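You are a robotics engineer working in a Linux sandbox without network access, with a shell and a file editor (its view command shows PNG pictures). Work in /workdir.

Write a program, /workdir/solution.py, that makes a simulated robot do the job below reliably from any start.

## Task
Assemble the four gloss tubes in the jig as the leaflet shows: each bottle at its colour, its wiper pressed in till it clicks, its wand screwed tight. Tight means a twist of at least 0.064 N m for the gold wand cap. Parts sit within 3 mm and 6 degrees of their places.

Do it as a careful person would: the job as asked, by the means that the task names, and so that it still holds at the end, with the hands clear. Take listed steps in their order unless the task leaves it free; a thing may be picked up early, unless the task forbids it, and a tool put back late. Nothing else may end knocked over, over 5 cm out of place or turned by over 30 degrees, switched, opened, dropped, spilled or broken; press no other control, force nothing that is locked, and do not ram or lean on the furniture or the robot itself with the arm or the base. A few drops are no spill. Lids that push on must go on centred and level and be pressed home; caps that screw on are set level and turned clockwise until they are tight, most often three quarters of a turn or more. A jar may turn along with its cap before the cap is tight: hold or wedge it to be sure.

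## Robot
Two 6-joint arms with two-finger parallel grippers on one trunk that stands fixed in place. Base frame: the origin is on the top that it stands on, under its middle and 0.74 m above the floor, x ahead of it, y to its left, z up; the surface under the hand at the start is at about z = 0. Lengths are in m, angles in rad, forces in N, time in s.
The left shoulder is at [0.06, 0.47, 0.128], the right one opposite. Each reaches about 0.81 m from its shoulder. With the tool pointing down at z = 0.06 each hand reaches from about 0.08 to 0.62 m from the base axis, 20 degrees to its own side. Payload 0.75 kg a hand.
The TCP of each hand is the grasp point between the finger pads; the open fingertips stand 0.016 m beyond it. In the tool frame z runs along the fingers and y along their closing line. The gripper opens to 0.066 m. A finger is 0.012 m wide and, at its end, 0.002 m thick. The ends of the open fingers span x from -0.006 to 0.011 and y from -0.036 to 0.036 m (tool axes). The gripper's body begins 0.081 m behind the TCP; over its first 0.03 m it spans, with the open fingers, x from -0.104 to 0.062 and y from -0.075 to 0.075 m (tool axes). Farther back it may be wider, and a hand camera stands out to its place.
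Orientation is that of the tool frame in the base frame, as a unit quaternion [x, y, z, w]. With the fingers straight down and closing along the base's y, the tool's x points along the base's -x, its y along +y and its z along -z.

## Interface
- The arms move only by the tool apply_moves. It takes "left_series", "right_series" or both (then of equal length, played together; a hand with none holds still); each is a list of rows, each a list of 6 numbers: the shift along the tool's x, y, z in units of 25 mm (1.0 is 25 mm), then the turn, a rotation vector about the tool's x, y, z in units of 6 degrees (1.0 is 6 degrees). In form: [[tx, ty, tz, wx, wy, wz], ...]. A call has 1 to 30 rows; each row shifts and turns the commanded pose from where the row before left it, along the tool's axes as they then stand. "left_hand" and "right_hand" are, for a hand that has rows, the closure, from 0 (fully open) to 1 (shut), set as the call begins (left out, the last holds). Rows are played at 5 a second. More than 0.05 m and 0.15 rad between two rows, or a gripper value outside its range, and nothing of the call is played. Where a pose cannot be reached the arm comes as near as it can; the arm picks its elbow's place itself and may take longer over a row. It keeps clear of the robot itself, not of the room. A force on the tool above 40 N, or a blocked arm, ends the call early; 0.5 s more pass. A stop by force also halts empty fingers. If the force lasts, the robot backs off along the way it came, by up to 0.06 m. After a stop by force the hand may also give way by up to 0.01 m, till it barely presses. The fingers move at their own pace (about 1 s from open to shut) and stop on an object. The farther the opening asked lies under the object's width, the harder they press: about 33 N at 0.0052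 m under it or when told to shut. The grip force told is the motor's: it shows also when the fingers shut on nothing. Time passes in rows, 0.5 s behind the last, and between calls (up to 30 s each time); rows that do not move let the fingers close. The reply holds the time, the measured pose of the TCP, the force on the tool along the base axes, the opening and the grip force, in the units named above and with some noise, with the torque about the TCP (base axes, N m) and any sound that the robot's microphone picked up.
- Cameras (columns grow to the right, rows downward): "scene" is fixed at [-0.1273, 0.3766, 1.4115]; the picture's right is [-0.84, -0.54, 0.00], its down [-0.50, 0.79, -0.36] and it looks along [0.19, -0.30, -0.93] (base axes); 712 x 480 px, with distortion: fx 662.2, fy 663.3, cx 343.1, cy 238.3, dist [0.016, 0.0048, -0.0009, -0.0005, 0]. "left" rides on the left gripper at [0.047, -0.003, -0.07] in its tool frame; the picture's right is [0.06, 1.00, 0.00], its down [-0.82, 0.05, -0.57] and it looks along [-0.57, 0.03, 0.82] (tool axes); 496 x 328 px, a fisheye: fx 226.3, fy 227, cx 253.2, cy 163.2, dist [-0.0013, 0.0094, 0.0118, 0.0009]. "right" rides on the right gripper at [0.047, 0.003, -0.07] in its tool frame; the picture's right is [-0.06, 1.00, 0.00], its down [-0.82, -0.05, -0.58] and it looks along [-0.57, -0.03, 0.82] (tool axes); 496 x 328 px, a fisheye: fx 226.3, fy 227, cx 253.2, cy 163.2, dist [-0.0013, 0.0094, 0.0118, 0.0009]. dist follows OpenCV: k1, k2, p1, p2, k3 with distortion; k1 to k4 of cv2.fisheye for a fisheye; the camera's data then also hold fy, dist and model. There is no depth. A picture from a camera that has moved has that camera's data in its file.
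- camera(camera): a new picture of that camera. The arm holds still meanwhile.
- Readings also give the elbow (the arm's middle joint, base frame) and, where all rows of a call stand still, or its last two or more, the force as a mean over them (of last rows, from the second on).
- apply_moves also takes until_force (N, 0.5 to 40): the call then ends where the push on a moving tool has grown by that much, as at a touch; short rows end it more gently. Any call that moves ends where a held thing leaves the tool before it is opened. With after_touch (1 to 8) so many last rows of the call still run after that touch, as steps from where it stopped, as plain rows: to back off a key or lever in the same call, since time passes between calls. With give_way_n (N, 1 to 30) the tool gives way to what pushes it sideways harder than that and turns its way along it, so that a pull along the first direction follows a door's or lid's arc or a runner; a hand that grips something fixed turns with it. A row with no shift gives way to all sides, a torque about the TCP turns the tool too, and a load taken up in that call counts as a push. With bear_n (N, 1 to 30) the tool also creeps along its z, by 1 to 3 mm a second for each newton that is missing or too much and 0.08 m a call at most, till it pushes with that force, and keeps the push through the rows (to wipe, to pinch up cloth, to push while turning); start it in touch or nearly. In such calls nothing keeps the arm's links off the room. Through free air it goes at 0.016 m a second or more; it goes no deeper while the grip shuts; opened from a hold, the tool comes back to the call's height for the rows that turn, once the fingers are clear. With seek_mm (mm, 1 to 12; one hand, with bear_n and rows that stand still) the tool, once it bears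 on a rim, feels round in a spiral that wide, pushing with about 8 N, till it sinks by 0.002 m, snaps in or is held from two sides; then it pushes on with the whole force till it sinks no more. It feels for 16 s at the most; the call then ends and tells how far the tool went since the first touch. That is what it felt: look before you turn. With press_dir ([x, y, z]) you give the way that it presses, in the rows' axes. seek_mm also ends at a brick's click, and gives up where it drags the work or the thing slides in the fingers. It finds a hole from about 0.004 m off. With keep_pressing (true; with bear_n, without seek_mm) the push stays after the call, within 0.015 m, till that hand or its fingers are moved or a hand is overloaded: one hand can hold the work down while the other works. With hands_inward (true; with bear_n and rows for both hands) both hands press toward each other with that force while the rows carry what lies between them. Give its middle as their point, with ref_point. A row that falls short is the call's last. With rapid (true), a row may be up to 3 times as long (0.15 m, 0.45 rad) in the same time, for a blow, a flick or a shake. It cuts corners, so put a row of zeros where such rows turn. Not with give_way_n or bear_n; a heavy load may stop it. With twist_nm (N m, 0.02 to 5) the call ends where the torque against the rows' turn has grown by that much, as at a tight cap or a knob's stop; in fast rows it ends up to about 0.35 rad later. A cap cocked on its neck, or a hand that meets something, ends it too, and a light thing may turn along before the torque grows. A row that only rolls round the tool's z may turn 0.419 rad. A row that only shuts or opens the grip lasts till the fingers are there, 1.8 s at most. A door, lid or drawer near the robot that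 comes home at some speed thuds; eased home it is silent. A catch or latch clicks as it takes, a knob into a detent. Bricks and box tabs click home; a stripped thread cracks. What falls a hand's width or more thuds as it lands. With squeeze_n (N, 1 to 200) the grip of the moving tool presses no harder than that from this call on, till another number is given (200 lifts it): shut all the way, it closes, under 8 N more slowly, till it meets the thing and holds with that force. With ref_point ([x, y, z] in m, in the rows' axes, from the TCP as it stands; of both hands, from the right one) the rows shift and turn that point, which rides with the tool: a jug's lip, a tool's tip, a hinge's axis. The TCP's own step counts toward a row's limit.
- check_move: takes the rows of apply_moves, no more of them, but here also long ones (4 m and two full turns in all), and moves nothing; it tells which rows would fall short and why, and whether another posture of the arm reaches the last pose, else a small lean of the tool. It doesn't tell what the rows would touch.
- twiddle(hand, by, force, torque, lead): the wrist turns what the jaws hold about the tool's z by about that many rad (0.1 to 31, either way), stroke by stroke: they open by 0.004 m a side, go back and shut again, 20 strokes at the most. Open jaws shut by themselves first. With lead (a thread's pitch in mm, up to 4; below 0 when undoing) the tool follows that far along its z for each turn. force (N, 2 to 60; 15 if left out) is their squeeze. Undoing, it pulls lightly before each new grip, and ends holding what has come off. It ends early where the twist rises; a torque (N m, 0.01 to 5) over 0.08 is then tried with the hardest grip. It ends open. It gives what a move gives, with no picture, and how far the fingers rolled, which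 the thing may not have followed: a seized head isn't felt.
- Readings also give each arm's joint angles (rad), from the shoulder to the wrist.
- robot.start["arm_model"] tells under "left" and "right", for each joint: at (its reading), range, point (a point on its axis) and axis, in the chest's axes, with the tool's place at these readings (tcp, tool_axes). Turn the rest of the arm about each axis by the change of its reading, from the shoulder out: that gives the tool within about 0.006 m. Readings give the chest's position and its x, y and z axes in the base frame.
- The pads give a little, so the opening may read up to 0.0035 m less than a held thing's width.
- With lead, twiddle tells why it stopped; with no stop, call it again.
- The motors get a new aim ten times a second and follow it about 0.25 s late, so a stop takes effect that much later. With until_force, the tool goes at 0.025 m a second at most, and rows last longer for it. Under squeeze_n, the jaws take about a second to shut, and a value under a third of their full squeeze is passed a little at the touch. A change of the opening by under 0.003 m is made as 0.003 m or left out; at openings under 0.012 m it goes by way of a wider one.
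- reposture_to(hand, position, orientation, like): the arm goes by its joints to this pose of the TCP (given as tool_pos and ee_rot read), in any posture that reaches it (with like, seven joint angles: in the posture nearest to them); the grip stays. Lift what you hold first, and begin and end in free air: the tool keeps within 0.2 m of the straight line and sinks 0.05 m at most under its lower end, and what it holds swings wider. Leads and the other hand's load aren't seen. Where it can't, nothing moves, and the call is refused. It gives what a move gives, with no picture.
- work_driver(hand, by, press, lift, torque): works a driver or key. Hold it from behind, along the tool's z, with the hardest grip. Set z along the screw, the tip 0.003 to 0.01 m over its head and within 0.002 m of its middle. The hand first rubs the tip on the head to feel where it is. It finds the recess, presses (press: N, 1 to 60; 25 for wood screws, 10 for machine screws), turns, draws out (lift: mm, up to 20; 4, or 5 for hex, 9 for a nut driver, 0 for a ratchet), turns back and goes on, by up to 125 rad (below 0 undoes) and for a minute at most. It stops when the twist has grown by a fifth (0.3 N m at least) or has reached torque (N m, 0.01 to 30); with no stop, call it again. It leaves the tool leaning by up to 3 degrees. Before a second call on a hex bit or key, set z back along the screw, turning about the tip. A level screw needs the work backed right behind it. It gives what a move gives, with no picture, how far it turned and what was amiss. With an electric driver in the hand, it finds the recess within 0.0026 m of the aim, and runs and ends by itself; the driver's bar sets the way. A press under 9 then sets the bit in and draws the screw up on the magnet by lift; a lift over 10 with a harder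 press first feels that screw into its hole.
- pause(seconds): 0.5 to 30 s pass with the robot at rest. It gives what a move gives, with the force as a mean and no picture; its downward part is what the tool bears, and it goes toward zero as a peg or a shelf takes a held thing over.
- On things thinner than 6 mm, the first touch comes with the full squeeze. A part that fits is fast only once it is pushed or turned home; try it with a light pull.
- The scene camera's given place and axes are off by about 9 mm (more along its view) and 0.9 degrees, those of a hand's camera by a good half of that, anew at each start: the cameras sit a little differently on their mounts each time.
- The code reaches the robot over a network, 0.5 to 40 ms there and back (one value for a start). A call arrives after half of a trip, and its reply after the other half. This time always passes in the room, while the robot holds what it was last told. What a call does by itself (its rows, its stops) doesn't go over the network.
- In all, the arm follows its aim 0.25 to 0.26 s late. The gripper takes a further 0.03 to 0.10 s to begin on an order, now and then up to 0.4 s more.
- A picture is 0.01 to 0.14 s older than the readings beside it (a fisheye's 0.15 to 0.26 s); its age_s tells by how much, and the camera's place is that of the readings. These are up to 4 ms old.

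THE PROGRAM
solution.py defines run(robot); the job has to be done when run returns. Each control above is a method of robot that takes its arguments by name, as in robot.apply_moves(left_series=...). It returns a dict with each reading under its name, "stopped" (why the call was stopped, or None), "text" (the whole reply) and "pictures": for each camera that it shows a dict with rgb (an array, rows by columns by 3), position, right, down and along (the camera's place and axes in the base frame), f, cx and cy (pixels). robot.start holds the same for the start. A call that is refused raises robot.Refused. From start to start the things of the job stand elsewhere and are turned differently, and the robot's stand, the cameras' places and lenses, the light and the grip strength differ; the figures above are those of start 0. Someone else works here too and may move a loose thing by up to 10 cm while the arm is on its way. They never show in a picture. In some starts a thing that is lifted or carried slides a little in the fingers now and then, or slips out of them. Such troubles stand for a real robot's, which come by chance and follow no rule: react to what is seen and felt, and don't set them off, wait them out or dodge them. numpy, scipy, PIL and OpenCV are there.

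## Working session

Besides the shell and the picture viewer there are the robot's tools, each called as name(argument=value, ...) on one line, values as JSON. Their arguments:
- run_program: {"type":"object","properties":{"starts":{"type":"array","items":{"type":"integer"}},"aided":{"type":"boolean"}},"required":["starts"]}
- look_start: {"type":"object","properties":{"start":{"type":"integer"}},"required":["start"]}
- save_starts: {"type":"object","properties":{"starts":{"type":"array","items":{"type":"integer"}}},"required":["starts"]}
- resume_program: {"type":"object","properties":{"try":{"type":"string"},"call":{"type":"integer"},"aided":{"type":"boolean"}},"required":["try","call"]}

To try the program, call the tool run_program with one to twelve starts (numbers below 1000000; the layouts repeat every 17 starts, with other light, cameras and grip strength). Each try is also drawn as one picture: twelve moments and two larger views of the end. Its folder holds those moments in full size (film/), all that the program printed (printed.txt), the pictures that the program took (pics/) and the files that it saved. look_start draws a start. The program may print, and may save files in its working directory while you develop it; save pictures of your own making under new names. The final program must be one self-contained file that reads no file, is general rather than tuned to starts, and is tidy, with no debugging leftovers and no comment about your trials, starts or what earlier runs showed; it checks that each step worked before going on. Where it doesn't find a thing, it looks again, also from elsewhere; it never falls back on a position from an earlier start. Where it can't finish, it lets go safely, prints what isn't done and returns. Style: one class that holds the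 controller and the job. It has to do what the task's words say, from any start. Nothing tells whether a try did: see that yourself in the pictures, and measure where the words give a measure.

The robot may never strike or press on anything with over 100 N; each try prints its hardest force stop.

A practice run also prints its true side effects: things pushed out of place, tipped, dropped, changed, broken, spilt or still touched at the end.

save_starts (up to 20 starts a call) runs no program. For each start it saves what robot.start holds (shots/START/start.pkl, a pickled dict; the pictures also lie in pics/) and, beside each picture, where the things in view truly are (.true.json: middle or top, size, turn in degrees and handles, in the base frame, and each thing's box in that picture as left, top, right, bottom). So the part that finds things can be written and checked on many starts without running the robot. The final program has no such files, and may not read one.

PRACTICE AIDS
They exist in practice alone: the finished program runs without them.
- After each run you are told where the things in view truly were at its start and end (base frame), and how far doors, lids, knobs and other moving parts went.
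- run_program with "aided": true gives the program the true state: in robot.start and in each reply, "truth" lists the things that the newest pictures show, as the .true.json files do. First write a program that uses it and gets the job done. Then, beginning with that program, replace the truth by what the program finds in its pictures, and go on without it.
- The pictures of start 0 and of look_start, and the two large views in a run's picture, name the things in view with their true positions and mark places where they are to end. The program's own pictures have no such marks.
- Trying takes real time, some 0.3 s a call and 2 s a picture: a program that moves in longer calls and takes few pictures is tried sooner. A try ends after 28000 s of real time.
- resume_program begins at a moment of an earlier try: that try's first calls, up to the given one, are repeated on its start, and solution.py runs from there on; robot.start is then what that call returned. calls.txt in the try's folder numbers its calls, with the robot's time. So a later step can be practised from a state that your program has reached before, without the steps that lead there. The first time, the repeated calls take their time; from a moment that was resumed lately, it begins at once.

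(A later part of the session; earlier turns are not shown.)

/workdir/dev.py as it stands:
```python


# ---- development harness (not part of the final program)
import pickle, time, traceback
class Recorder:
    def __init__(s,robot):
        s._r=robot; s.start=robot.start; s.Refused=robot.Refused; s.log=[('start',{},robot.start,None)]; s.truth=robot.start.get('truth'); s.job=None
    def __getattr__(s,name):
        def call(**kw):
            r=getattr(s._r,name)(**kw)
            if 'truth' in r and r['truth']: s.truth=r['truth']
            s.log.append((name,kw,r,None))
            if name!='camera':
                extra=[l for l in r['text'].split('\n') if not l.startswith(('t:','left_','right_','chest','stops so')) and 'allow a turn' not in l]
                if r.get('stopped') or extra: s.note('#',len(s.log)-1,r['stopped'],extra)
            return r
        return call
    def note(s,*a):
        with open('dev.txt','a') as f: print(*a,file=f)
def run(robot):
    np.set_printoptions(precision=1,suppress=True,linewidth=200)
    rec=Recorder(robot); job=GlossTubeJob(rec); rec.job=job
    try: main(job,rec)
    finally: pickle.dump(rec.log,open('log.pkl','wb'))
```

View /workdir/viz/a.png

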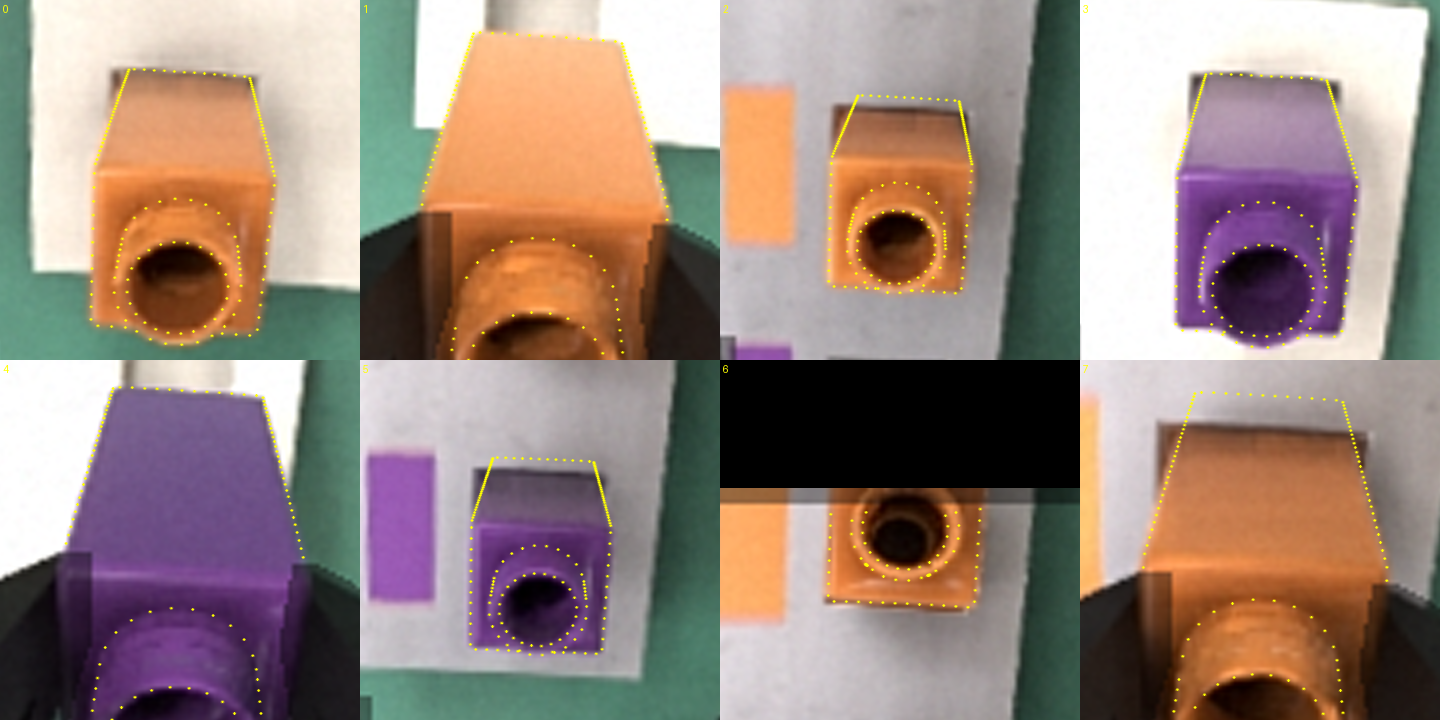

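```bash
cd /workdir
grep -v '^   T' runs/009_start3/printed.txt | cut -c1-130 | sed -n '1,42p' | awk 'NR<11 || NR%1==0' | sed 's/F \[.*\] \[/[/' ; grep -n -i 'hold\|leave\|slip' runs/00*/printed.txt | head
```

```text
[  0.2   0.2   0.8 -29.4  22.5   6.1]
grip q6 -2.889 lag -5.4 M [0.05, -0.09, 0.0] [0.3 0.2 0.3] 0.0213 10.8 213.4
turn q6 -0.096 lag 1.4 M [-0.25, 0.07, -0.01] [0.2 1.8 1.3] 0.0211 10.9 215.3
turn q6 2.698 lag 7.6 M [-0.2, 0.0, 0.02] [0.2 1.5 1.8] 0.0211 10.3 217.3
back q6 -2.878 lag -16.6 M [-0.04, -0.06, 0.03] [0.2 1.3 0.9] 0.0359 0.0 221.6
grip q6 -2.887 lag -7.3 M [-0.13, 0.03, 0.06] [0.6 1.1 1. ] 0.0205 10.3 223.2
turn q6 -0.102 lag 7.6 M [-0.18, 0.05, 0.02] [0.  1.7 0.6] 0.0207 10.4 225.1
turn q6 2.707 lag -1.4 M [-0.06, -0.04, 0.04] [0.1 1.6 2.2] 0.0207 10.8 227.2
back q6 -2.882 lag -12.3 M [0.08, -0.05, -0.01] [1.2 0.8 1. ] 0.0357 0.0 231.6
grip q6 -2.885 lag -9.0 M [0.09, -0.04, -0.02] [ 0.4  0.7 -0.5] 0.0207 19.0 232.7
call 26
0 q6 -2.825 lag 0.6 M [-0.32, 0.15, 0.02] [ 0.1  0.7 -0.3] 0.0207 19.1 233.5
1 q6 -2.754 lag -0.0 M [-0.3, 0.08, 0.05] [0.1 0.8 0.8] 0.0207 19.4 234.2
2 q6 -2.682 lag -2.0 M [-0.33, 0.03, 0.07] [-0.   0.9  0.9] 0.0207 18.9 234.9
3 q6 -2.612 lag -2.0 M [-0.36, 0.04, 0.03] [-0.2  1.   0.9] 0.0207 19.1 235.7
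4 q6 -2.542 lag -2.3 M [0.1, -0.24, 0.0] [-0.1  1.3  0.7] 0.0207 18.7 236.4
5 q6 -2.471 lag -3.1 M [-0.33, 0.11, -0.02] [-0.2  1.3  0.6] 0.0207 18.9 237.2
6 q6 -2.405 lag 1.0 M [-0.33, 0.0, -0.01] [-0.3  1.8  0.8] 0.0207 18.8 237.9
7 q6 -2.335 lag 0.3 M [-0.26, 0.05, 0.05] [-0.4  1.9  0.8] 0.0207 18.5 238.6
8 q6 -2.269 lag 4.2 M [-0.31, 0.08, 0.03] [-0.5  2.   0.8] 0.0207 19.3 239.4
9 q6 -2.196 lag 1.5 M [0.04, -0.21, 0.03] [-0.6  2.2  0.8] 0.0207 19.0 240.1
10 q6 -2.126 lag 1.8 M [-0.31, 0.05, 0.05] [-0.7  2.3  0.8] 0.0207 19.0 240.9
11 q6 -2.054 lag -0.4 M [-0.34, 0.12, 0.03] [-0.9  2.2  1. ] 0.0207 19.1 241.6
12 q6 -1.988 lag 3.9 M [-0.34, 0.06, 0.06] [-0.9  2.3  1. ] 0.0207 18.7 242.4
13 q6 -1.919 lag 4.2 M [-0.33, 0.1, 0.06] [-0.9  2.4  1.1] 0.0207 19.0 243.1
14 q6 -1.850 lag 5.6 M [-0.38, 0.05, 0.06] [-0.8  2.5  1.1] 0.0207 18.9 243.8
15 q6 -1.780 lag 5.5 M [-0.28, 0.06, 0.09] [-0.8  2.6  1.1] 0.0207 18.7 244.6
16 q6 -1.711 lag 6.6 M [-0.04, -0.07, 0.09] [-0.8  2.6  1.1] 0.0207 19.7 245.3
17 q6 -1.642 lag 7.6 M [-0.26, 0.03, 0.14] [-0.7  2.6  1. ] 0.0207 19.7 246.1
18 q6 -1.574 lag 9.3 M [-0.23, 0.0, 0.15] [-0.7  2.6  1. ] 0.0207 19.2 246.8
19 q6 -1.507 lag 12.7 M [-0.3, 0.07, 0.28] [-0.4  2.5  0.8] 0.0207 19.7 247.5
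20 q6 -1.439 lag 15.0 M [-0.02, -0.17, 0.24] [0.6 2.3 0.4] 0.0209 19.5 248.3
21 q6 -1.368 lag 13.5 M [-0.25, 0.01, 0.2] [0.7 2.2 0.3] 0.0209 19.8 249.1
22 q6 -1.292 lag 7.9 M [-0.3, 0.06, 0.17] [0.6 2.  0.2] 0.0207 18.9 249.8
23 q6 -1.222 lag 7.3 M [-0.31, 0.13, 0.19] [0.7 1.9 0.2] 0.0205 19.0 250.5
24 q6 -1.154 lag 10.0 M [-0.31, 0.08, 0.26] [0.9 1.8 0.1] 0.0205 18.5 251.2
25 q6 -1.090 lag 15.7 M [-0.36, 0.1, 0.33] [ 1.2  1.3 -0. ] 0.0205 18.9 252.0
26 q6 -1.023 lag 18.5 M [-0.21, 0.0, 0.3] [1.8 1.3 0. ] 0.0207 19.1 252.8
27 q6 -0.952 lag 17.4 M [-0.3, 0.09, 0.23] [1.7 1.2 0. ] 0.0209 20.1 253.5
28 q6 -0.879 lag 14.5 M [-0.05, 0.04, 0.26] [ 1.9  1.  -0.2] 0.0209 18.8 254.3
29 q6 -0.799 lag 4.2 M [-0.08, 0.11, 0.16] [ 1.3  1.2 -0.2] 0.0207 19.4 255.1
30 q6 -0.732 lag 7.6 M [0.05, -0.08, 0.14] [ 1.9  1.1 -0.5] 0.0205 19.0 255.8
runs/005_start1/printed.txt:10:    both([sg*(a+d*(i+1)/n) for i in range(n)],hold); a+=d
runs/005_start1/printed.txt:13:    x.call('apply_moves',**{h+'_series':x.rows(h,[fk(h,q[h]+d) for d in Q+[Q[-1]]*hold]) for h in P})
runs/005_start4/printed.txt:10:    both([sg*(a+d*(i+1)/n) for i in range(n)],hold); a+=d
runs/005_start4/printed.txt:13:    x.call('apply_moves',**{h+'_series':x.rows(h,[fk(h,q[h]+d) for d in Q+[Q[-1]]*hold]) for h in P})
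runs/005_start8/printed.txt:10:    both([sg*(a+d*(i+1)/n) for i in range(n)],hold); a+=d
runs/005_start8/printed.txt:13:    x.call('apply_moves',**{h+'_series':x.rows(h,[fk(h,q[h]+d) for d in Q+[Q[-1]]*hold]) for h in P})
```

```bash
cd /workdir; ls; cat build.sh; wc -l src/*; cat src/00_head.py src/10_geom.py
```

```text
an1.py
an2.py
an3.py
an4.py
build.sh
calib.pkl
cam.py
core.py
ctl.py
data.py
dev.py
e2.py
e3.py
e4.py
explib.py
fake.py
finger.pkl
fingerfit.py
fk2.py
jigfit.py
kin.py
mk.sh
p1.py
p2.py
p3.py
pics
runs
s1.py
shots
solution.py
src
start0
t1.py
t10.py
t11.py
t12.py
t13.py
t14.py
t15.py
t2.py
t3.py
t4.py
t5.py
t6.py
t7.py
t8.py
t9.py
truth.py
util.py
viz
vz.py
#!/bin/bash
cd /workdir; cat src/*.py > core.py
if [ -n "$1" ]; then cat core.py dev.py "$@" > solution.py; else cp core.py solution.py; fi
   19 src/00_head.py
  148 src/10_geom.py
   93 src/20_world.py
  209 src/30_vision.py
  216 src/50_motion.py
  685 total
"""Assembles four lip-gloss tubes in a jig: bottles, then wipers, then wands.

Lengths are in metres and angles in radians. A pose is a 4 x 4 matrix in the base frame.
A part's z axis points the way that is up in the finished tube.
"""
import itertools
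from types import SimpleNamespace as Record

import cv2
import numpy as np
from numpy.linalg import inv, norm
from scipy.optimize import least_squares
from scipy.spatial.transform import Rotation

MM = 0.001
DEG = np.pi / 180
UP = np.array([0.0, 0.0, 1.0])
X, Y, Z = 0, 1, 2


# ---------------------------------------------------------------- geometry (all of it takes batches)

def unit(v):
    return v / (norm(v, axis=-1, keepdims=True) + 1e-12)


def turn(axis, angle):
    """Rotation about a coordinate axis."""
    angle = np.asarray(angle, float)
    i, j = (axis + 1) % 3, (axis + 2) % 3
    R = np.zeros(angle.shape + (3, 3))
    R[..., axis, axis] = 1
    R[..., i, i] = R[..., j, j] = np.cos(angle)
    R[..., j, i], R[..., i, j] = np.sin(angle), -np.sin(angle)
    return R


def rot(vector):
    return Rotation.from_rotvec(vector).as_matrix()


def rotvec(R):
    return Rotation.from_matrix(R).as_rotvec()


def pose(position=(0, 0, 0), R=np.eye(3)):
    position = np.asarray(position, float)
    T = np.zeros(np.broadcast_shapes(position.shape[:-1], R.shape[:-2]) + (4, 4))
    T[..., :3, :3], T[..., :3, 3], T[..., 3, 3] = R, position, 1
    return T


def place(T, points):
    """Points given in the frame T, in the frame that T is given in."""
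    return np.asarray(points, float) @ np.swapaxes(T[..., :3, :3], -1, -2) + T[..., None, :3, 3]


def spot(T, point):
    return place(T, [point])[..., 0, :]


def raised(T, height):
    return pose(T[..., :3, 3] + np.multiply.outer(height, UP), T[..., :3, :3])


def between(A, B, step=10 * MM):
    """Poses on the straight way from A (left out) to B."""
    shift, twist = B[:3, 3] - A[:3, 3], rotvec(A[:3, :3].T @ B[:3, :3])
    count = int(max(norm(shift) / step, norm(twist) / 0.1)) + 1
    share = np.arange(1, count + 1)[:, None] / count
    return pose(A[:3, 3] + share * shift, A[:3, :3] @ rot(share * twist))


def grid(*axes):
    return np.array(list(itertools.product(*axes)), float)


# ---------------------------------------------------------------- the arms

SIDE = {"left": 1, "right": -1}
OTHER = {"left": "right", "right": "left"}
SHOULDER = {hand: np.array([0.06, 0.47 * side, 0.128]) for hand, side in SIDE.items()}
UPPER_ARM, FOREARM, HAND, ELBOW_BEND = np.hypot(0.3, 0.06), 0.3, 0.2, np.arctan2(0.06, 0.3)
FLANGE_TO_TOOL = turn(Y, np.pi / 2)
TOOL_DOWN = turn(Y, np.pi)
JOINT_LOW = np.array([-2.8, -1.6, 0.5, -2.85, 0.35, -2.9])  # off the stops and the singular postures
JOINT_HIGH = np.array([2.8, 1.1, 2.85, 2.85, 2.08, 2.9])
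FULL_OPENING = 66 * MM
PAD = np.array([3.5, 0, 16]) * MM  # the middle of the fingertips' ends, in the tool frame
CAMERA_MOUNT = {"left": pose([0.0475, -0.0029, -0.0703], rot([-0.48971, -0.46059, 1.45974])),
                "right": pose([0.0475, 0.0029, -0.0703], rot([-0.46884, -0.4975, 1.57463]))}
# A finger's cross sections in mm: z, the range of x, the range of y beyond half the opening.
FINGER = np.array([[16, -1.5, 8.4, 0, 2], [9, -4, 10, 0.7, 5], [0, -7.5, 11.5, 1.6, 8.6], [-12, -12, 14, 2.8, 13.7],
                   [-26, -17, 19, 4.2, 19.5], [-42, -23, 24, 5.8, 26], [-62, -25, 25, 3, 32]])
# The rest of the hand as balls in mm: x, y, z, radius.
HAND_BALLS = np.array([[0, y, -90, 27] for y in (-52, -26, 0, 26, 52)]
                      + [[50, 0, -78, 17], [35, 0, -102, 24], [-45, 0, -110, 26], [0, 0, -128, 42],
                         [0, 0, -165, 40], [0, 0, -200, 40], [-80, 0, -102, 32]]) * MM


def skeleton(hand, q):
    """Tool pose, elbow and wrist at the joint angles q."""
    side, q = -SIDE[hand], np.asarray(q, float)
    waist = turn(Z, side * q[..., 0])
    forearm = waist @ turn(Y, q[..., 1] + q[..., 2] - np.pi / 2)
    elbow = SHOULDER[hand] + UPPER_ARM * (waist @ turn(Y, q[..., 1] + ELBOW_BEND - np.pi / 2))[..., 0]
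    wrist = elbow + FOREARM * forearm[..., 0]
    R = forearm @ turn(X, side * q[..., 3]) @ turn(Y, q[..., 4]) @ turn(X, side * q[..., 5]) @ FLANGE_TO_TOOL
    return pose(wrist + HAND * R[..., 2], R), elbow, wrist


def forward(hand, q):
    return skeleton(hand, q)[0]


def inverse(hand, T):
    """Joint angles for a tool pose; out of reach they show a straight elbow."""
    side = -SIDE[hand]
    x, y, z = np.moveaxis(T[..., :3, 3] - HAND * T[..., :3, 2] - SHOULDER[hand], -1, 0)
    cosine = (x * x + y * y + z * z - UPPER_ARM ** 2 - FOREARM ** 2) / (2 * UPPER_ARM * FOREARM)
    bend, waist = np.arccos(np.clip(cosine, -1, 1)), np.arctan2(y, x)
    shoulder = (np.pi / 2 - ELBOW_BEND - np.arctan2(z, np.hypot(x, y))
                - np.arctan2(FOREARM * np.sin(bend), UPPER_ARM + FOREARM * np.cos(bend)))
    elbow = bend + ELBOW_BEND
    forearm = turn(Z, waist) @ turn(Y, shoulder + elbow - np.pi / 2)
    W = np.swapaxes(forearm, -1, -2) @ T[..., :3, :3] @ FLANGE_TO_TOOL.T
    return np.stack([side * waist, shoulder, elbow, side * np.arctan2(W[..., 1, 0], -W[..., 2, 0]),
                     np.arccos(np.clip(W[..., 0, 0], -1, 1)), side * np.arctan2(W[..., 0, 1], W[..., 0, 2])], -1)


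def joint_room(q):
    return np.minimum(q - JOINT_LOW, JOINT_HIGH - q).min(-1)


def finger_corners(opening):
    """The corners of both fingers' cross sections in the tool frame, by finger and section."""
    one = np.array([grid(s[1:3], s[3:5], s[:1]) for s in FINGER]) * MM + [0, opening / 2, 0]
    return np.array([one * [1, -1, 1], one])


def arm_balls(hand, q, opening, load=np.zeros((0, 4))):
    """Centres and radii of balls that cover a load (given in the tool frame), the fingers, the hand and the arm."""
    T, elbow, wrist = skeleton(hand, q)
    corners = finger_corners(opening)
    fingers = np.vstack([corners.reshape(-1, 3), corners[:, :, 1::2].mean(2).reshape(-1, 3),
                         corners[:, :, 0::2].mean(2).reshape(-1, 3)])
    balls = np.vstack([load, np.c_[fingers, np.zeros(len(fingers))], HAND_BALLS])
    links = [elbow + share * (wrist - elbow) for share in np.linspace(0, 0.85, 7)]
    links += [elbow + share * (SHOULDER[hand] - elbow) for share in (0.15, 0.3, 0.45)]
    centres = np.concatenate([place(T, balls[:, :3]), np.stack(links, -2)], -2)
    return centres, np.r_[balls[:, 3], np.full(len(links), 35 * MM)]


def self_clearance(hand, q):
    """Room between the forearm and the block that stands out from the back of the hand."""
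    T, elbow, wrist = skeleton(hand, q)
    block, along = spot(T, HAND_BALLS[-1, :3]) - wrist, unit(elbow - wrist)
    nearest = along * np.maximum(np.sum(block * along, -1, keepdims=True), 0)
    return norm(block - nearest, axis=-1) - 55 * MM


def shoulder_load(hand, q):
    """Rough gravity torque on the shoulder, which its friction grows with."""
    T, elbow, wrist = skeleton(hand, q)
    reach = norm((np.array([wrist, spot(T, [0, 0, -0.1])]) - SHOULDER[hand])[:, :2], axis=1)
    return 2.3 * np.sin(q[1] + ELBOW_BEND) + reach @ [4.6, 7.1]
```

```bash
cd /workdir; cat src/20_world.py src/30_vision.py
```

```text
# ---------------------------------------------------------------- the things (sizes in mm)

def solid(lower, upper, cue=None, spacing=2.0):
    """A convex piece between two rings of corners, whose outline shows in pictures as a step in one cue."""
    lower, upper = corners = np.array([lower, upper], float) * MM
    low, high = corners.min((0, 1)), corners.max((0, 1))
    after, top = np.roll(lower, -1, 0), np.tile(UP, (len(lower), 1))
    sides = unit(np.cross(after - lower, upper - lower))
    edges = []
    for rows in ((lower, after, sides, -top), (upper, np.roll(upper, -1, 0), sides, top),
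                 (lower, upper, sides, np.roll(sides, 1, 0))):
        for a, b, one, two in zip(*rows):
            count = round(norm(b - a) / MM / spacing + 0.3) if cue else 0
            edges += [(a + (b - a) * (i + 0.5) / count, unit(b - a), one, two) for i in range(count)]
    normals = np.vstack([sides, -top[0], top[0]])
    return Record(cue=cue, edges=np.reshape(edges, (-1, 4, 3)), normals=normals, round=len(lower) > 4,
                  levels=np.sum(normals * np.vstack([lower, lower[0], upper[0]]), 1),
                  middle=(low + high) / 2, half=(high - low) / 2)


def oblong(x, y, z):
    return [(x[0], y[0], z), (x[1], y[0], z), (x[1], y[1], z), (x[0], y[1], z)]


def block(x, y, z, cue=None, **options):
    return solid(oblong(x, y, z[0]), oblong(x, y, z[1]), cue, **options)


def drum(radius, z, cue=None, lower_radius=None):
    ring = 1.004 * turn(Z, np.arange(24) * 15 * DEG)[:, :, 0]
    return solid(ring * (lower_radius or radius) + z[0] * UP, ring * radius + z[1] * UP, cue)


def solid_distance(points, T, piece):
    local = (points - T[:3, 3]) @ T[:3, :3]
    if piece.round:
        outside = np.stack([np.hypot(local[..., 0], local[..., 1]), np.abs(local[..., 2] - piece.middle[2])], -1) - piece.half[1:]
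    else:
        outside = local @ piece.normals.T - piece.levels
    return norm(np.maximum(outside, 0), axis=-1) + np.minimum(outside.max(-1), 0)


COLOURS = ("purple", "orange", "red", "pink")
POCKET_Y = dict(zip(COLOURS, (-87, -29, 29, 87)))
POCKETS = {colour: np.array([8, y, 10]) * MM for colour, y in POCKET_Y.items()}  # their floors, in the jig's frame
SHAPES = {
    "jig": [block((-33, 33), (-120, 120), (0, 34)),
            block((-33, 33), (-120, 120), (33.9, 34), "bright", spacing=5)]
    + [block((-28.2, -13.5), (y - 16.5, y + 16.5), (33.9, 34), colour, spacing=7) for colour, y in POCKET_Y.items()],
    "rack": [block((-57.5, 57.5), (-105, 105), (0, 8), "solid", spacing=10),
             block((27.5, 57.5), (-105, 105), (0, 68), "solid", spacing=10),
             block((27.5, 57.5), (-105, 105), (67.9, 68), "bright", spacing=10)],
    "board": [block((-60, 60), (-60, 60), (0, 16), "solid", spacing=8),
              block((-60, 60), (-60, 60), (15.9, 16), "bright", spacing=8)],
    "leaflet": [solid(oblong((-94, 96), (-210, 210), 0), oblong((42, 48), (-210, 210), 265), "solid", spacing=16)],
    "wiper": [drum(8, (11.3, 12.5), "bright"), drum(6, (0, 11.3), "solid"), drum(5.25, (12.4, 12.5), "dark"),
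              drum(3, (0, 0.1), "dark")],
    "wand": [drum(11, (0, 31), "gold"), drum(2.75, (-50, 0), "bright"), drum(2.75, (-56, -50), "bright", 1)],
    **{colour: [block((-12, 12), (-12, 12), (0, 62), colour, spacing=3), drum(8, (62, 73), colour),
                drum(6, (72.9, 73), "dark")] for colour in COLOURS}}
FURNITURE = ("jig", "rack", "board", "leaflet")
LEVELS = {"rack": (8, 68), "board": (6, 16), "jig": (34,)}  # the heights at which things may rest on them
FIXTURES = [block((-250, 45), (-45, 45), (0, 800))]  # the mast and the arms' feet
FIXTURES += [block(x, (y - half, y + half), (0, top)) for y in (-470, 470)
             for x, half, top in (((-45, 150), 100, 25), ((-5, 125), 65, 110))]
UNSEEN = [block((-300, 800), (-700, 700), (0, 105)), block((400, 800), (-250, 350), (0, 200)),
          block((440, 800), (-250, 350), (0, 270))]  # where things may be before they have been seen
NO_LOAD = np.zeros((0, 4))


def yaws(step, end=360, begin=0):
    return pose(R=turn(Z, np.arange(begin, end, step) * DEG))


def resting(kind):
    """The ways in which a thing can rest at height 0 with its main piece over the origin, each in all its turns."""
    def stance(tilt, height, turns):
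        R = turn(Y, tilt * DEG)
        return turns @ pose(height * MM * UP - R @ SHAPES[kind][0].middle * [1, 1, 0], R)

    if kind == "wiper":
        return [stance(0, 0, yaws(360)), stance(80, 5.9, yaws(20)), stance(180, 12.5, yaws(360))]
    if kind == "wand":
        return [stance(90, 11, yaws(6)), stance(0, 0, yaws(360))]
    if kind in COLOURS:
        return [stance(0, 0, yaws(15, 90)), stance(90, 12, yaws(10))]
    return [stance(0, 0, {"board": yaws(4, 90), "leaflet": yaws(3, 60, -60)}.get(kind, yaws(4)))]


def middle(kind, T):
    return spot(T, SHAPES[kind][0].middle)


# ---------------------------------------------------------------- pictures

MAT_COLOUR = np.array([0.62, 1.0, 0.82])
# How things look once the mat has its colour: the logs of red and of blue over green, then the spread along and
# across the way from grey to there.
TINTS = {"mat": (-0.48, -0.2, 0.14, 0.06), "plain": (0.0, -0.03, 0.08, 0.06), "purple": (0.6, 0.85, 0.35, 0.14),
         "orange": (0.62, -0.75, 0.4, 0.13), "red": (1.35, 0.1, 0.35, 0.14), "pink": (0.5, 0.2, 0.14, 0.08),
         "gold": (0.22, -1.2, 0.5, 0.16)}
SHADES = np.array([[0.3, 0.59, 0.11], [0.14, -0.12, -0.02], [-0.05, -0.09, 0.14]], "f4").T  # colour edges are less true
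CUES = (*TINTS, "solid", "bright", "dark", "white")


def blur(image, sigma):
    return cv2.GaussianBlur(image, (0, 0), sigma)


def sample(image, pixels):
    """An image's values at pixels in any arrangement; nothing outside it."""
    flat = pixels.reshape(-1, 2).astype("f4")
    rows = np.resize(flat, (len(flat) // 512 + 1, 512, 2))
    values = cv2.remap(image, rows, None, cv2.INTER_LINEAR, borderMode=cv2.BORDER_CONSTANT)
    return values.reshape(-1, *image.shape[2:])[:len(flat)].reshape(pixels.shape[:-1] + image.shape[2:])


def mat_colour(pictures):
    """The colour of the green mat as a camera shows it."""
    rgb = np.vstack([blur(picture["rgb"], 1.5)[::4, ::4].reshape(-1, 3) for picture in pictures]) + 1.0
    green = rgb[(rgb[:, 1] > 1.15 * rgb[:, 0]) & (rgb[:, 1] > rgb[:, 2]) & (rgb[:, 1] > 60)]
    return np.median(green / green[:, 1:2], 0)


def cue_images(rgb):
    """For each cue, how much of it every pixel has."""
    logs = np.log(blur(rgb, 0.8) + 6)
    tint = logs[..., ::2] - logs[..., 1:2]
    odds = {}
    for name, (red, blue, along, across) in TINTS.items():
        way, off = unit(np.array([red, blue], "f4")), tint - np.array([red, blue], "f4")
        odds[name] = (1 + ((off @ way / along) ** 2 + (off[..., ::-1] @ (way * [1, -1]) / across) ** 2) / 6) ** -4
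    total = sum(odds.values()) + 0.01
    light = blur(rgb, 0.6).mean(2)
    lit = np.clip(light / 15 - 1.5, 0, 1)
    cues = {name: (odd / total * lit).astype("f4") for name, odd in odds.items()}
    level = 1.5 * np.log(light + 20)
    standing_out = cv2.morphologyEx(level, cv2.MORPH_TOPHAT, np.ones((11, 11)))
    cues.update(solid=1 - cues["mat"], bright=level, dark=-level,
                white=np.clip(2.5 * standing_out - 0.3, 0, 1) * blur(cues["plain"], 0.7))
    return np.array([cues[name] for name in CUES])


def picture_of(picture, balance):
    """A view: a picture's lens and cues. Its pose and the mask of its clear pixels come with locate."""
    rgb = (picture["rgb"] * balance).astype("f4")
    return Record(lens=picture, shades=blur((rgb / 255) ** 2.2 @ SHADES, 0.7), cues=cue_images(rgb))


def project(view, points):
    """Where points show in a fisheye picture."""
    lens, T = view.lens, view.pose.astype(points.dtype)
    x, y, z = np.moveaxis((points - T[:3, 3]) @ T[:3, :3], -1, 0)
    radius = np.sqrt(x * x + y * y) + 1e-9
    angle = np.minimum(np.arctan2(radius, z), 1.5)
    scale = angle * np.polyval(np.array([*lens["dist"][::-1], 1], points.dtype), angle * angle) / radius
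    return np.stack([x * scale * lens["f"] + lens["cx"], y * scale * lens["fy"] + lens["cy"]], -1)


def clear_pixels(view, mount, opening):
    """The pixels inside the lens's circle that the fingers don't cover."""
    clear = np.zeros(view.shades.shape[:2], "u1")
    cv2.circle(clear, (round(view.lens["cx"]), round(view.lens["cy"])), 245, 1, -1)
    clear[:3], clear[-3:], clear[:, :3], clear[:, -3:] = 0, 0, 0, 0
    for finger in project(Record(lens=view.lens, pose=mount), finger_corners(opening)):
        for pair in zip(finger, finger[1:]):
            cv2.fillConvexPoly(clear, cv2.convexHull(np.vstack(pair).round().astype("i4")), 0)
    return cv2.erode(clear, np.ones((3, 3))).astype("f4")


def hidden(points, eye, things):
    """Which points lie behind (or inside) things, each given as its pieces and its pose."""
    covered = np.zeros(len(points), bool)
    for pieces, T in things:
        ends = (np.vstack([points, eye]) - T[:3, 3]) @ T[:3, :3]
        for piece in pieces:
            heights = ends @ piece.normals.T - piece.levels + 0.3 * MM
            if piece.half[2] > 0.3 * MM and heights.min(0).max() < 0:
                here, there = heights[:-1], heights[-1]
                crossing = here / (here - there + 1e-12)
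                enter = np.where(here > 0, np.where(there > 0, 2, crossing), 0).max(1)
                covered |= enter < np.where(there > 0, crossing, 1).min(1)
    return covered


def outline(view, pieces, T, others=()):
    """Points of the pieces' outlines that a view shows: in the thing's frame, in the picture, the outward directions
    there, and their cues."""
    edges = np.vstack([piece.edges for piece in pieces])
    cues = np.concatenate([[CUES.index(piece.cue)] * len(piece.edges) for piece in pieces if piece.cue])
    sight = spot(inv(T), view.pose[:3, 3]) - edges[:, 0]
    rim = np.sum(sight * edges[:, 2], 1) * np.sum(sight * edges[:, 3], 1) < 0
    edges, cues = edges[rim], cues[rim]
    points = place(T, edges[:, 0])
    pixels = project(view, points)
    along, out = (project(view, points + MM * way @ T[:3, :3].T) - pixels for way in (edges[:, 1], edges[:, 2] + edges[:, 3]))
    normals = unit(along)[:, ::-1] * [1, -1]
    normals *= np.sign(np.sum(normals * out, 1, keepdims=True))
    shown = ((sample(view.clear, pixels + 2 * normals) * sample(view.clear, pixels - 2 * normals) > 0.9)
             & ~hidden(points, view.pose[:3, 3], [(pieces, T), *others]))
    return edges[shown, 0], pixels[shown], normals[shown], cues[shown]


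def find_edges(view, pixels, normals, cues, reach):
    """Looks along each outward direction for the place where the cue falls. Gives the way there, and how clear it is."""
    steps = np.arange(-reach - 2, reach + 2.1, 0.5)
    line = pixels[:, None] + steps[:, None] * normals[:, None]
    beside = [line + side * normals[:, None, ::-1] * [1, -1] for side in (-0.7, 0.7)]
    layer = cues[:, None, None] * [0, view.cues.shape[1]]
    cue = sum(sample(view.cues.reshape(-1, view.cues.shape[2]), points + layer) for points in beside) / 2
    shades = sum(sample(view.shades, points) for points in beside) / 2
    clear = sample(view.clear, line)
    fall = (cue[:, 1:-7] - cue[:, 7:-1]) * clear[:, 1:-7] * clear[:, 7:-1]
    slope = norm(shades[:, 3:-5] - shades[:, 5:-3], axis=-1)
    steps = steps[4:-4]
    best = np.argmax(np.clip(fall, 0, 0.6) * np.sqrt(slope) * np.exp(-0.5 * (steps / reach) ** 2), 1)[:, None]
    weights = np.maximum(slope - 0.6 * np.take_along_axis(slope, best, 1), 0) * (np.abs(steps - steps[best]) < 1.6)
    clarity = np.clip(np.take_along_axis(fall, best, 1)[:, 0] / 0.15 - 0.5, 0, 1)
    return weights @ steps / (weights.sum(1) + 1e-9), clarity * (np.abs(steps[best[:, 0]]) < reach)


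def nudged(T, frame, step):
    return frame @ pose(step[..., :3], rot(step[..., 3:])) @ inv(frame) @ T


def fit(views, pieces, T, spread, frame=None, reaches=(6, 4, 3, 2, 2), others=(), sway=0.01):
    """Moves a thing till its outline lies on the pictures' edges.

    It may shift and turn by about `spread`, in the axes of `frame`, and each picture may shift by `sway` pixels.
    The result tells the pose, how well it is known, how many points of the outline show, and what share found an edge.
    """
    frame = pose(T[:3, 3]) if frame is None else frame
    prior = np.diag(np.r_[spread, [sway] * 2 * len(views)] ** -2.0)
    step = np.zeros(len(prior))
    for reach in reaches:
        near = nudged(T, frame, step[:6] + 1e-4 * np.eye(7, 6))
        rows = []
        for view, shift in zip(views, np.eye(len(prior))[6:].reshape(len(views), 2, -1)):
            points, pixels, normals, cues = outline(view, pieces, near[6], others)
            J = normals @ shift
            J[:, :6] = np.sum((project(view, place(near[:6], points)) - pixels) * normals, -1).T / 1e-4
            rows.append((J, *find_edges(view, pixels + shift @ step, normals, cues, reach)))
        J, gaps, clarity = map(np.concatenate, zip(*rows))
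        change = np.zeros(len(prior))
        for scale in np.geomspace(reach / 1.5, max(reach / 4, 0.7), 5):
            weights = 0.5 * clarity / (1 + ((gaps - J @ change) / scale) ** 2) ** 2
            known = J.T @ (J * weights[:, None])
            change = np.linalg.solve(known + prior, J.T @ (weights * gaps) - prior @ step)
        step += change
    found = clarity * (np.abs(gaps - J @ change) < 1.1)
    return Record(pose=nudged(T, frame, step[:6]), known=known[:6, :6], shown=len(gaps), share=found.sum() / (len(gaps) + 5))


def plan_of(views, points, cues):
    """The cues at points of the room, as a mean over the views that counts the near ones most."""
    total = np.zeros((len(cues) + 1,) + points.shape[:-1], "f4")
    for view in views:
        squares = np.sum((points - view.pose[:3, 3].astype("f4")) ** 2, -1)
        near = squares < 0.42 ** 2
        if near.any():
            pixels = project(view, points[near])
            weight = sample(view.clear, pixels) * (0.04 / squares[near]) ** 3
            total[:, near] += [weight * sample(view.cues[CUES.index(cue)], pixels) for cue in cues] + [weight]
    return dict(zip(cues, total[:-1] / np.where(total[-1] > 1e-3, total[-1], np.nan)))


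def sweep(views, pieces, stances, centre, extent, cell, count):
    """Slides a thing's outline from above over plans of an area, in each stance. Gives the most telling poses."""
    cues = sorted({"solid", *(piece.cue for piece in pieces if piece.cue)})
    rim = int(max(np.abs(place(stances, piece.edges[:, 0])[..., :2]).max(initial=0) for piece in pieces) / cell) + 4
    nx, ny = (np.asarray(extent) / cell).astype(int)
    floor = np.moveaxis(np.mgrid[-nx - rim:nx + rim + 1, -ny - rim:ny + rim + 1, 0:1][..., 0], 0, -1) * cell + [*centre[:2], 0]
    plans, best, which = {}, np.zeros((2 * nx + 1, 2 * ny + 1), "f4"), 0

    def shifted(cue, point):
        layer = round(point[2] / (2 * cell))
        if layer not in plans:
            plans[layer] = plan_of(views, (floor + UP * layer * 2 * cell).astype("f4"), cues)
        i, j = np.round(point[:2] / cell).astype(int) + rim
        return plans[layer][cue][i:i + 2 * nx + 1, j:j + 2 * ny + 1]

    for number, T in enumerate(stances):
        marks = []
        for piece in pieces:
            edges = piece.edges @ T[:3, :3].T
            edges = edges[(edges[:, 2, 2] > 0.01) != (edges[:, 3, 2] > 0.01)]
            edges = edges[~hidden(edges[:, 0] + T[:3, 3], T[:3, 3] + 10 * UP, [(pieces, T)])]
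            if len(edges) > 7:
                edges = edges[np.linspace(0, len(edges) - 1, min(len(edges), 16)).astype(int)]
                points, outward = edges[:, 0] + T[:3, 3], unit((edges[:, 2] + edges[:, 3]) * [1, 1, 0]) * cell * 0.8
                fall = sum(np.fmin(np.fmax(shifted(piece.cue, point - out) - shifted(piece.cue, point + out), 0), 0.5)
                           for point, out in zip(points, outward)) / len(points)
                fill = sum(np.fmin(shifted(piece.cue if piece.cue in TINTS else "solid", 0.7 * point + 0.3 * points.mean(0)), 1)
                           for point in points[::2]) / len(points[::2])
                marks.append(np.sqrt(fall) * fill)
        score = (sum(marks) / len(marks)) ** 2 * (0.5 + 0.5 * np.min(marks, 0) / (np.max(marks, 0) + 1e-6))
        best, which = np.maximum(score, best), np.where(score > best, number, which)
    peaks = np.argwhere((best == cv2.dilate(best, np.ones((7, 7)))) & (best > 0.04))
    peaks = sorted(map(tuple, peaks), key=lambda peak: -best[peak])[:count]
    return [(best[peak], pose(floor[rim:, rim:][peak]) @ stances[which[peak]]) for peak in peaks]
```

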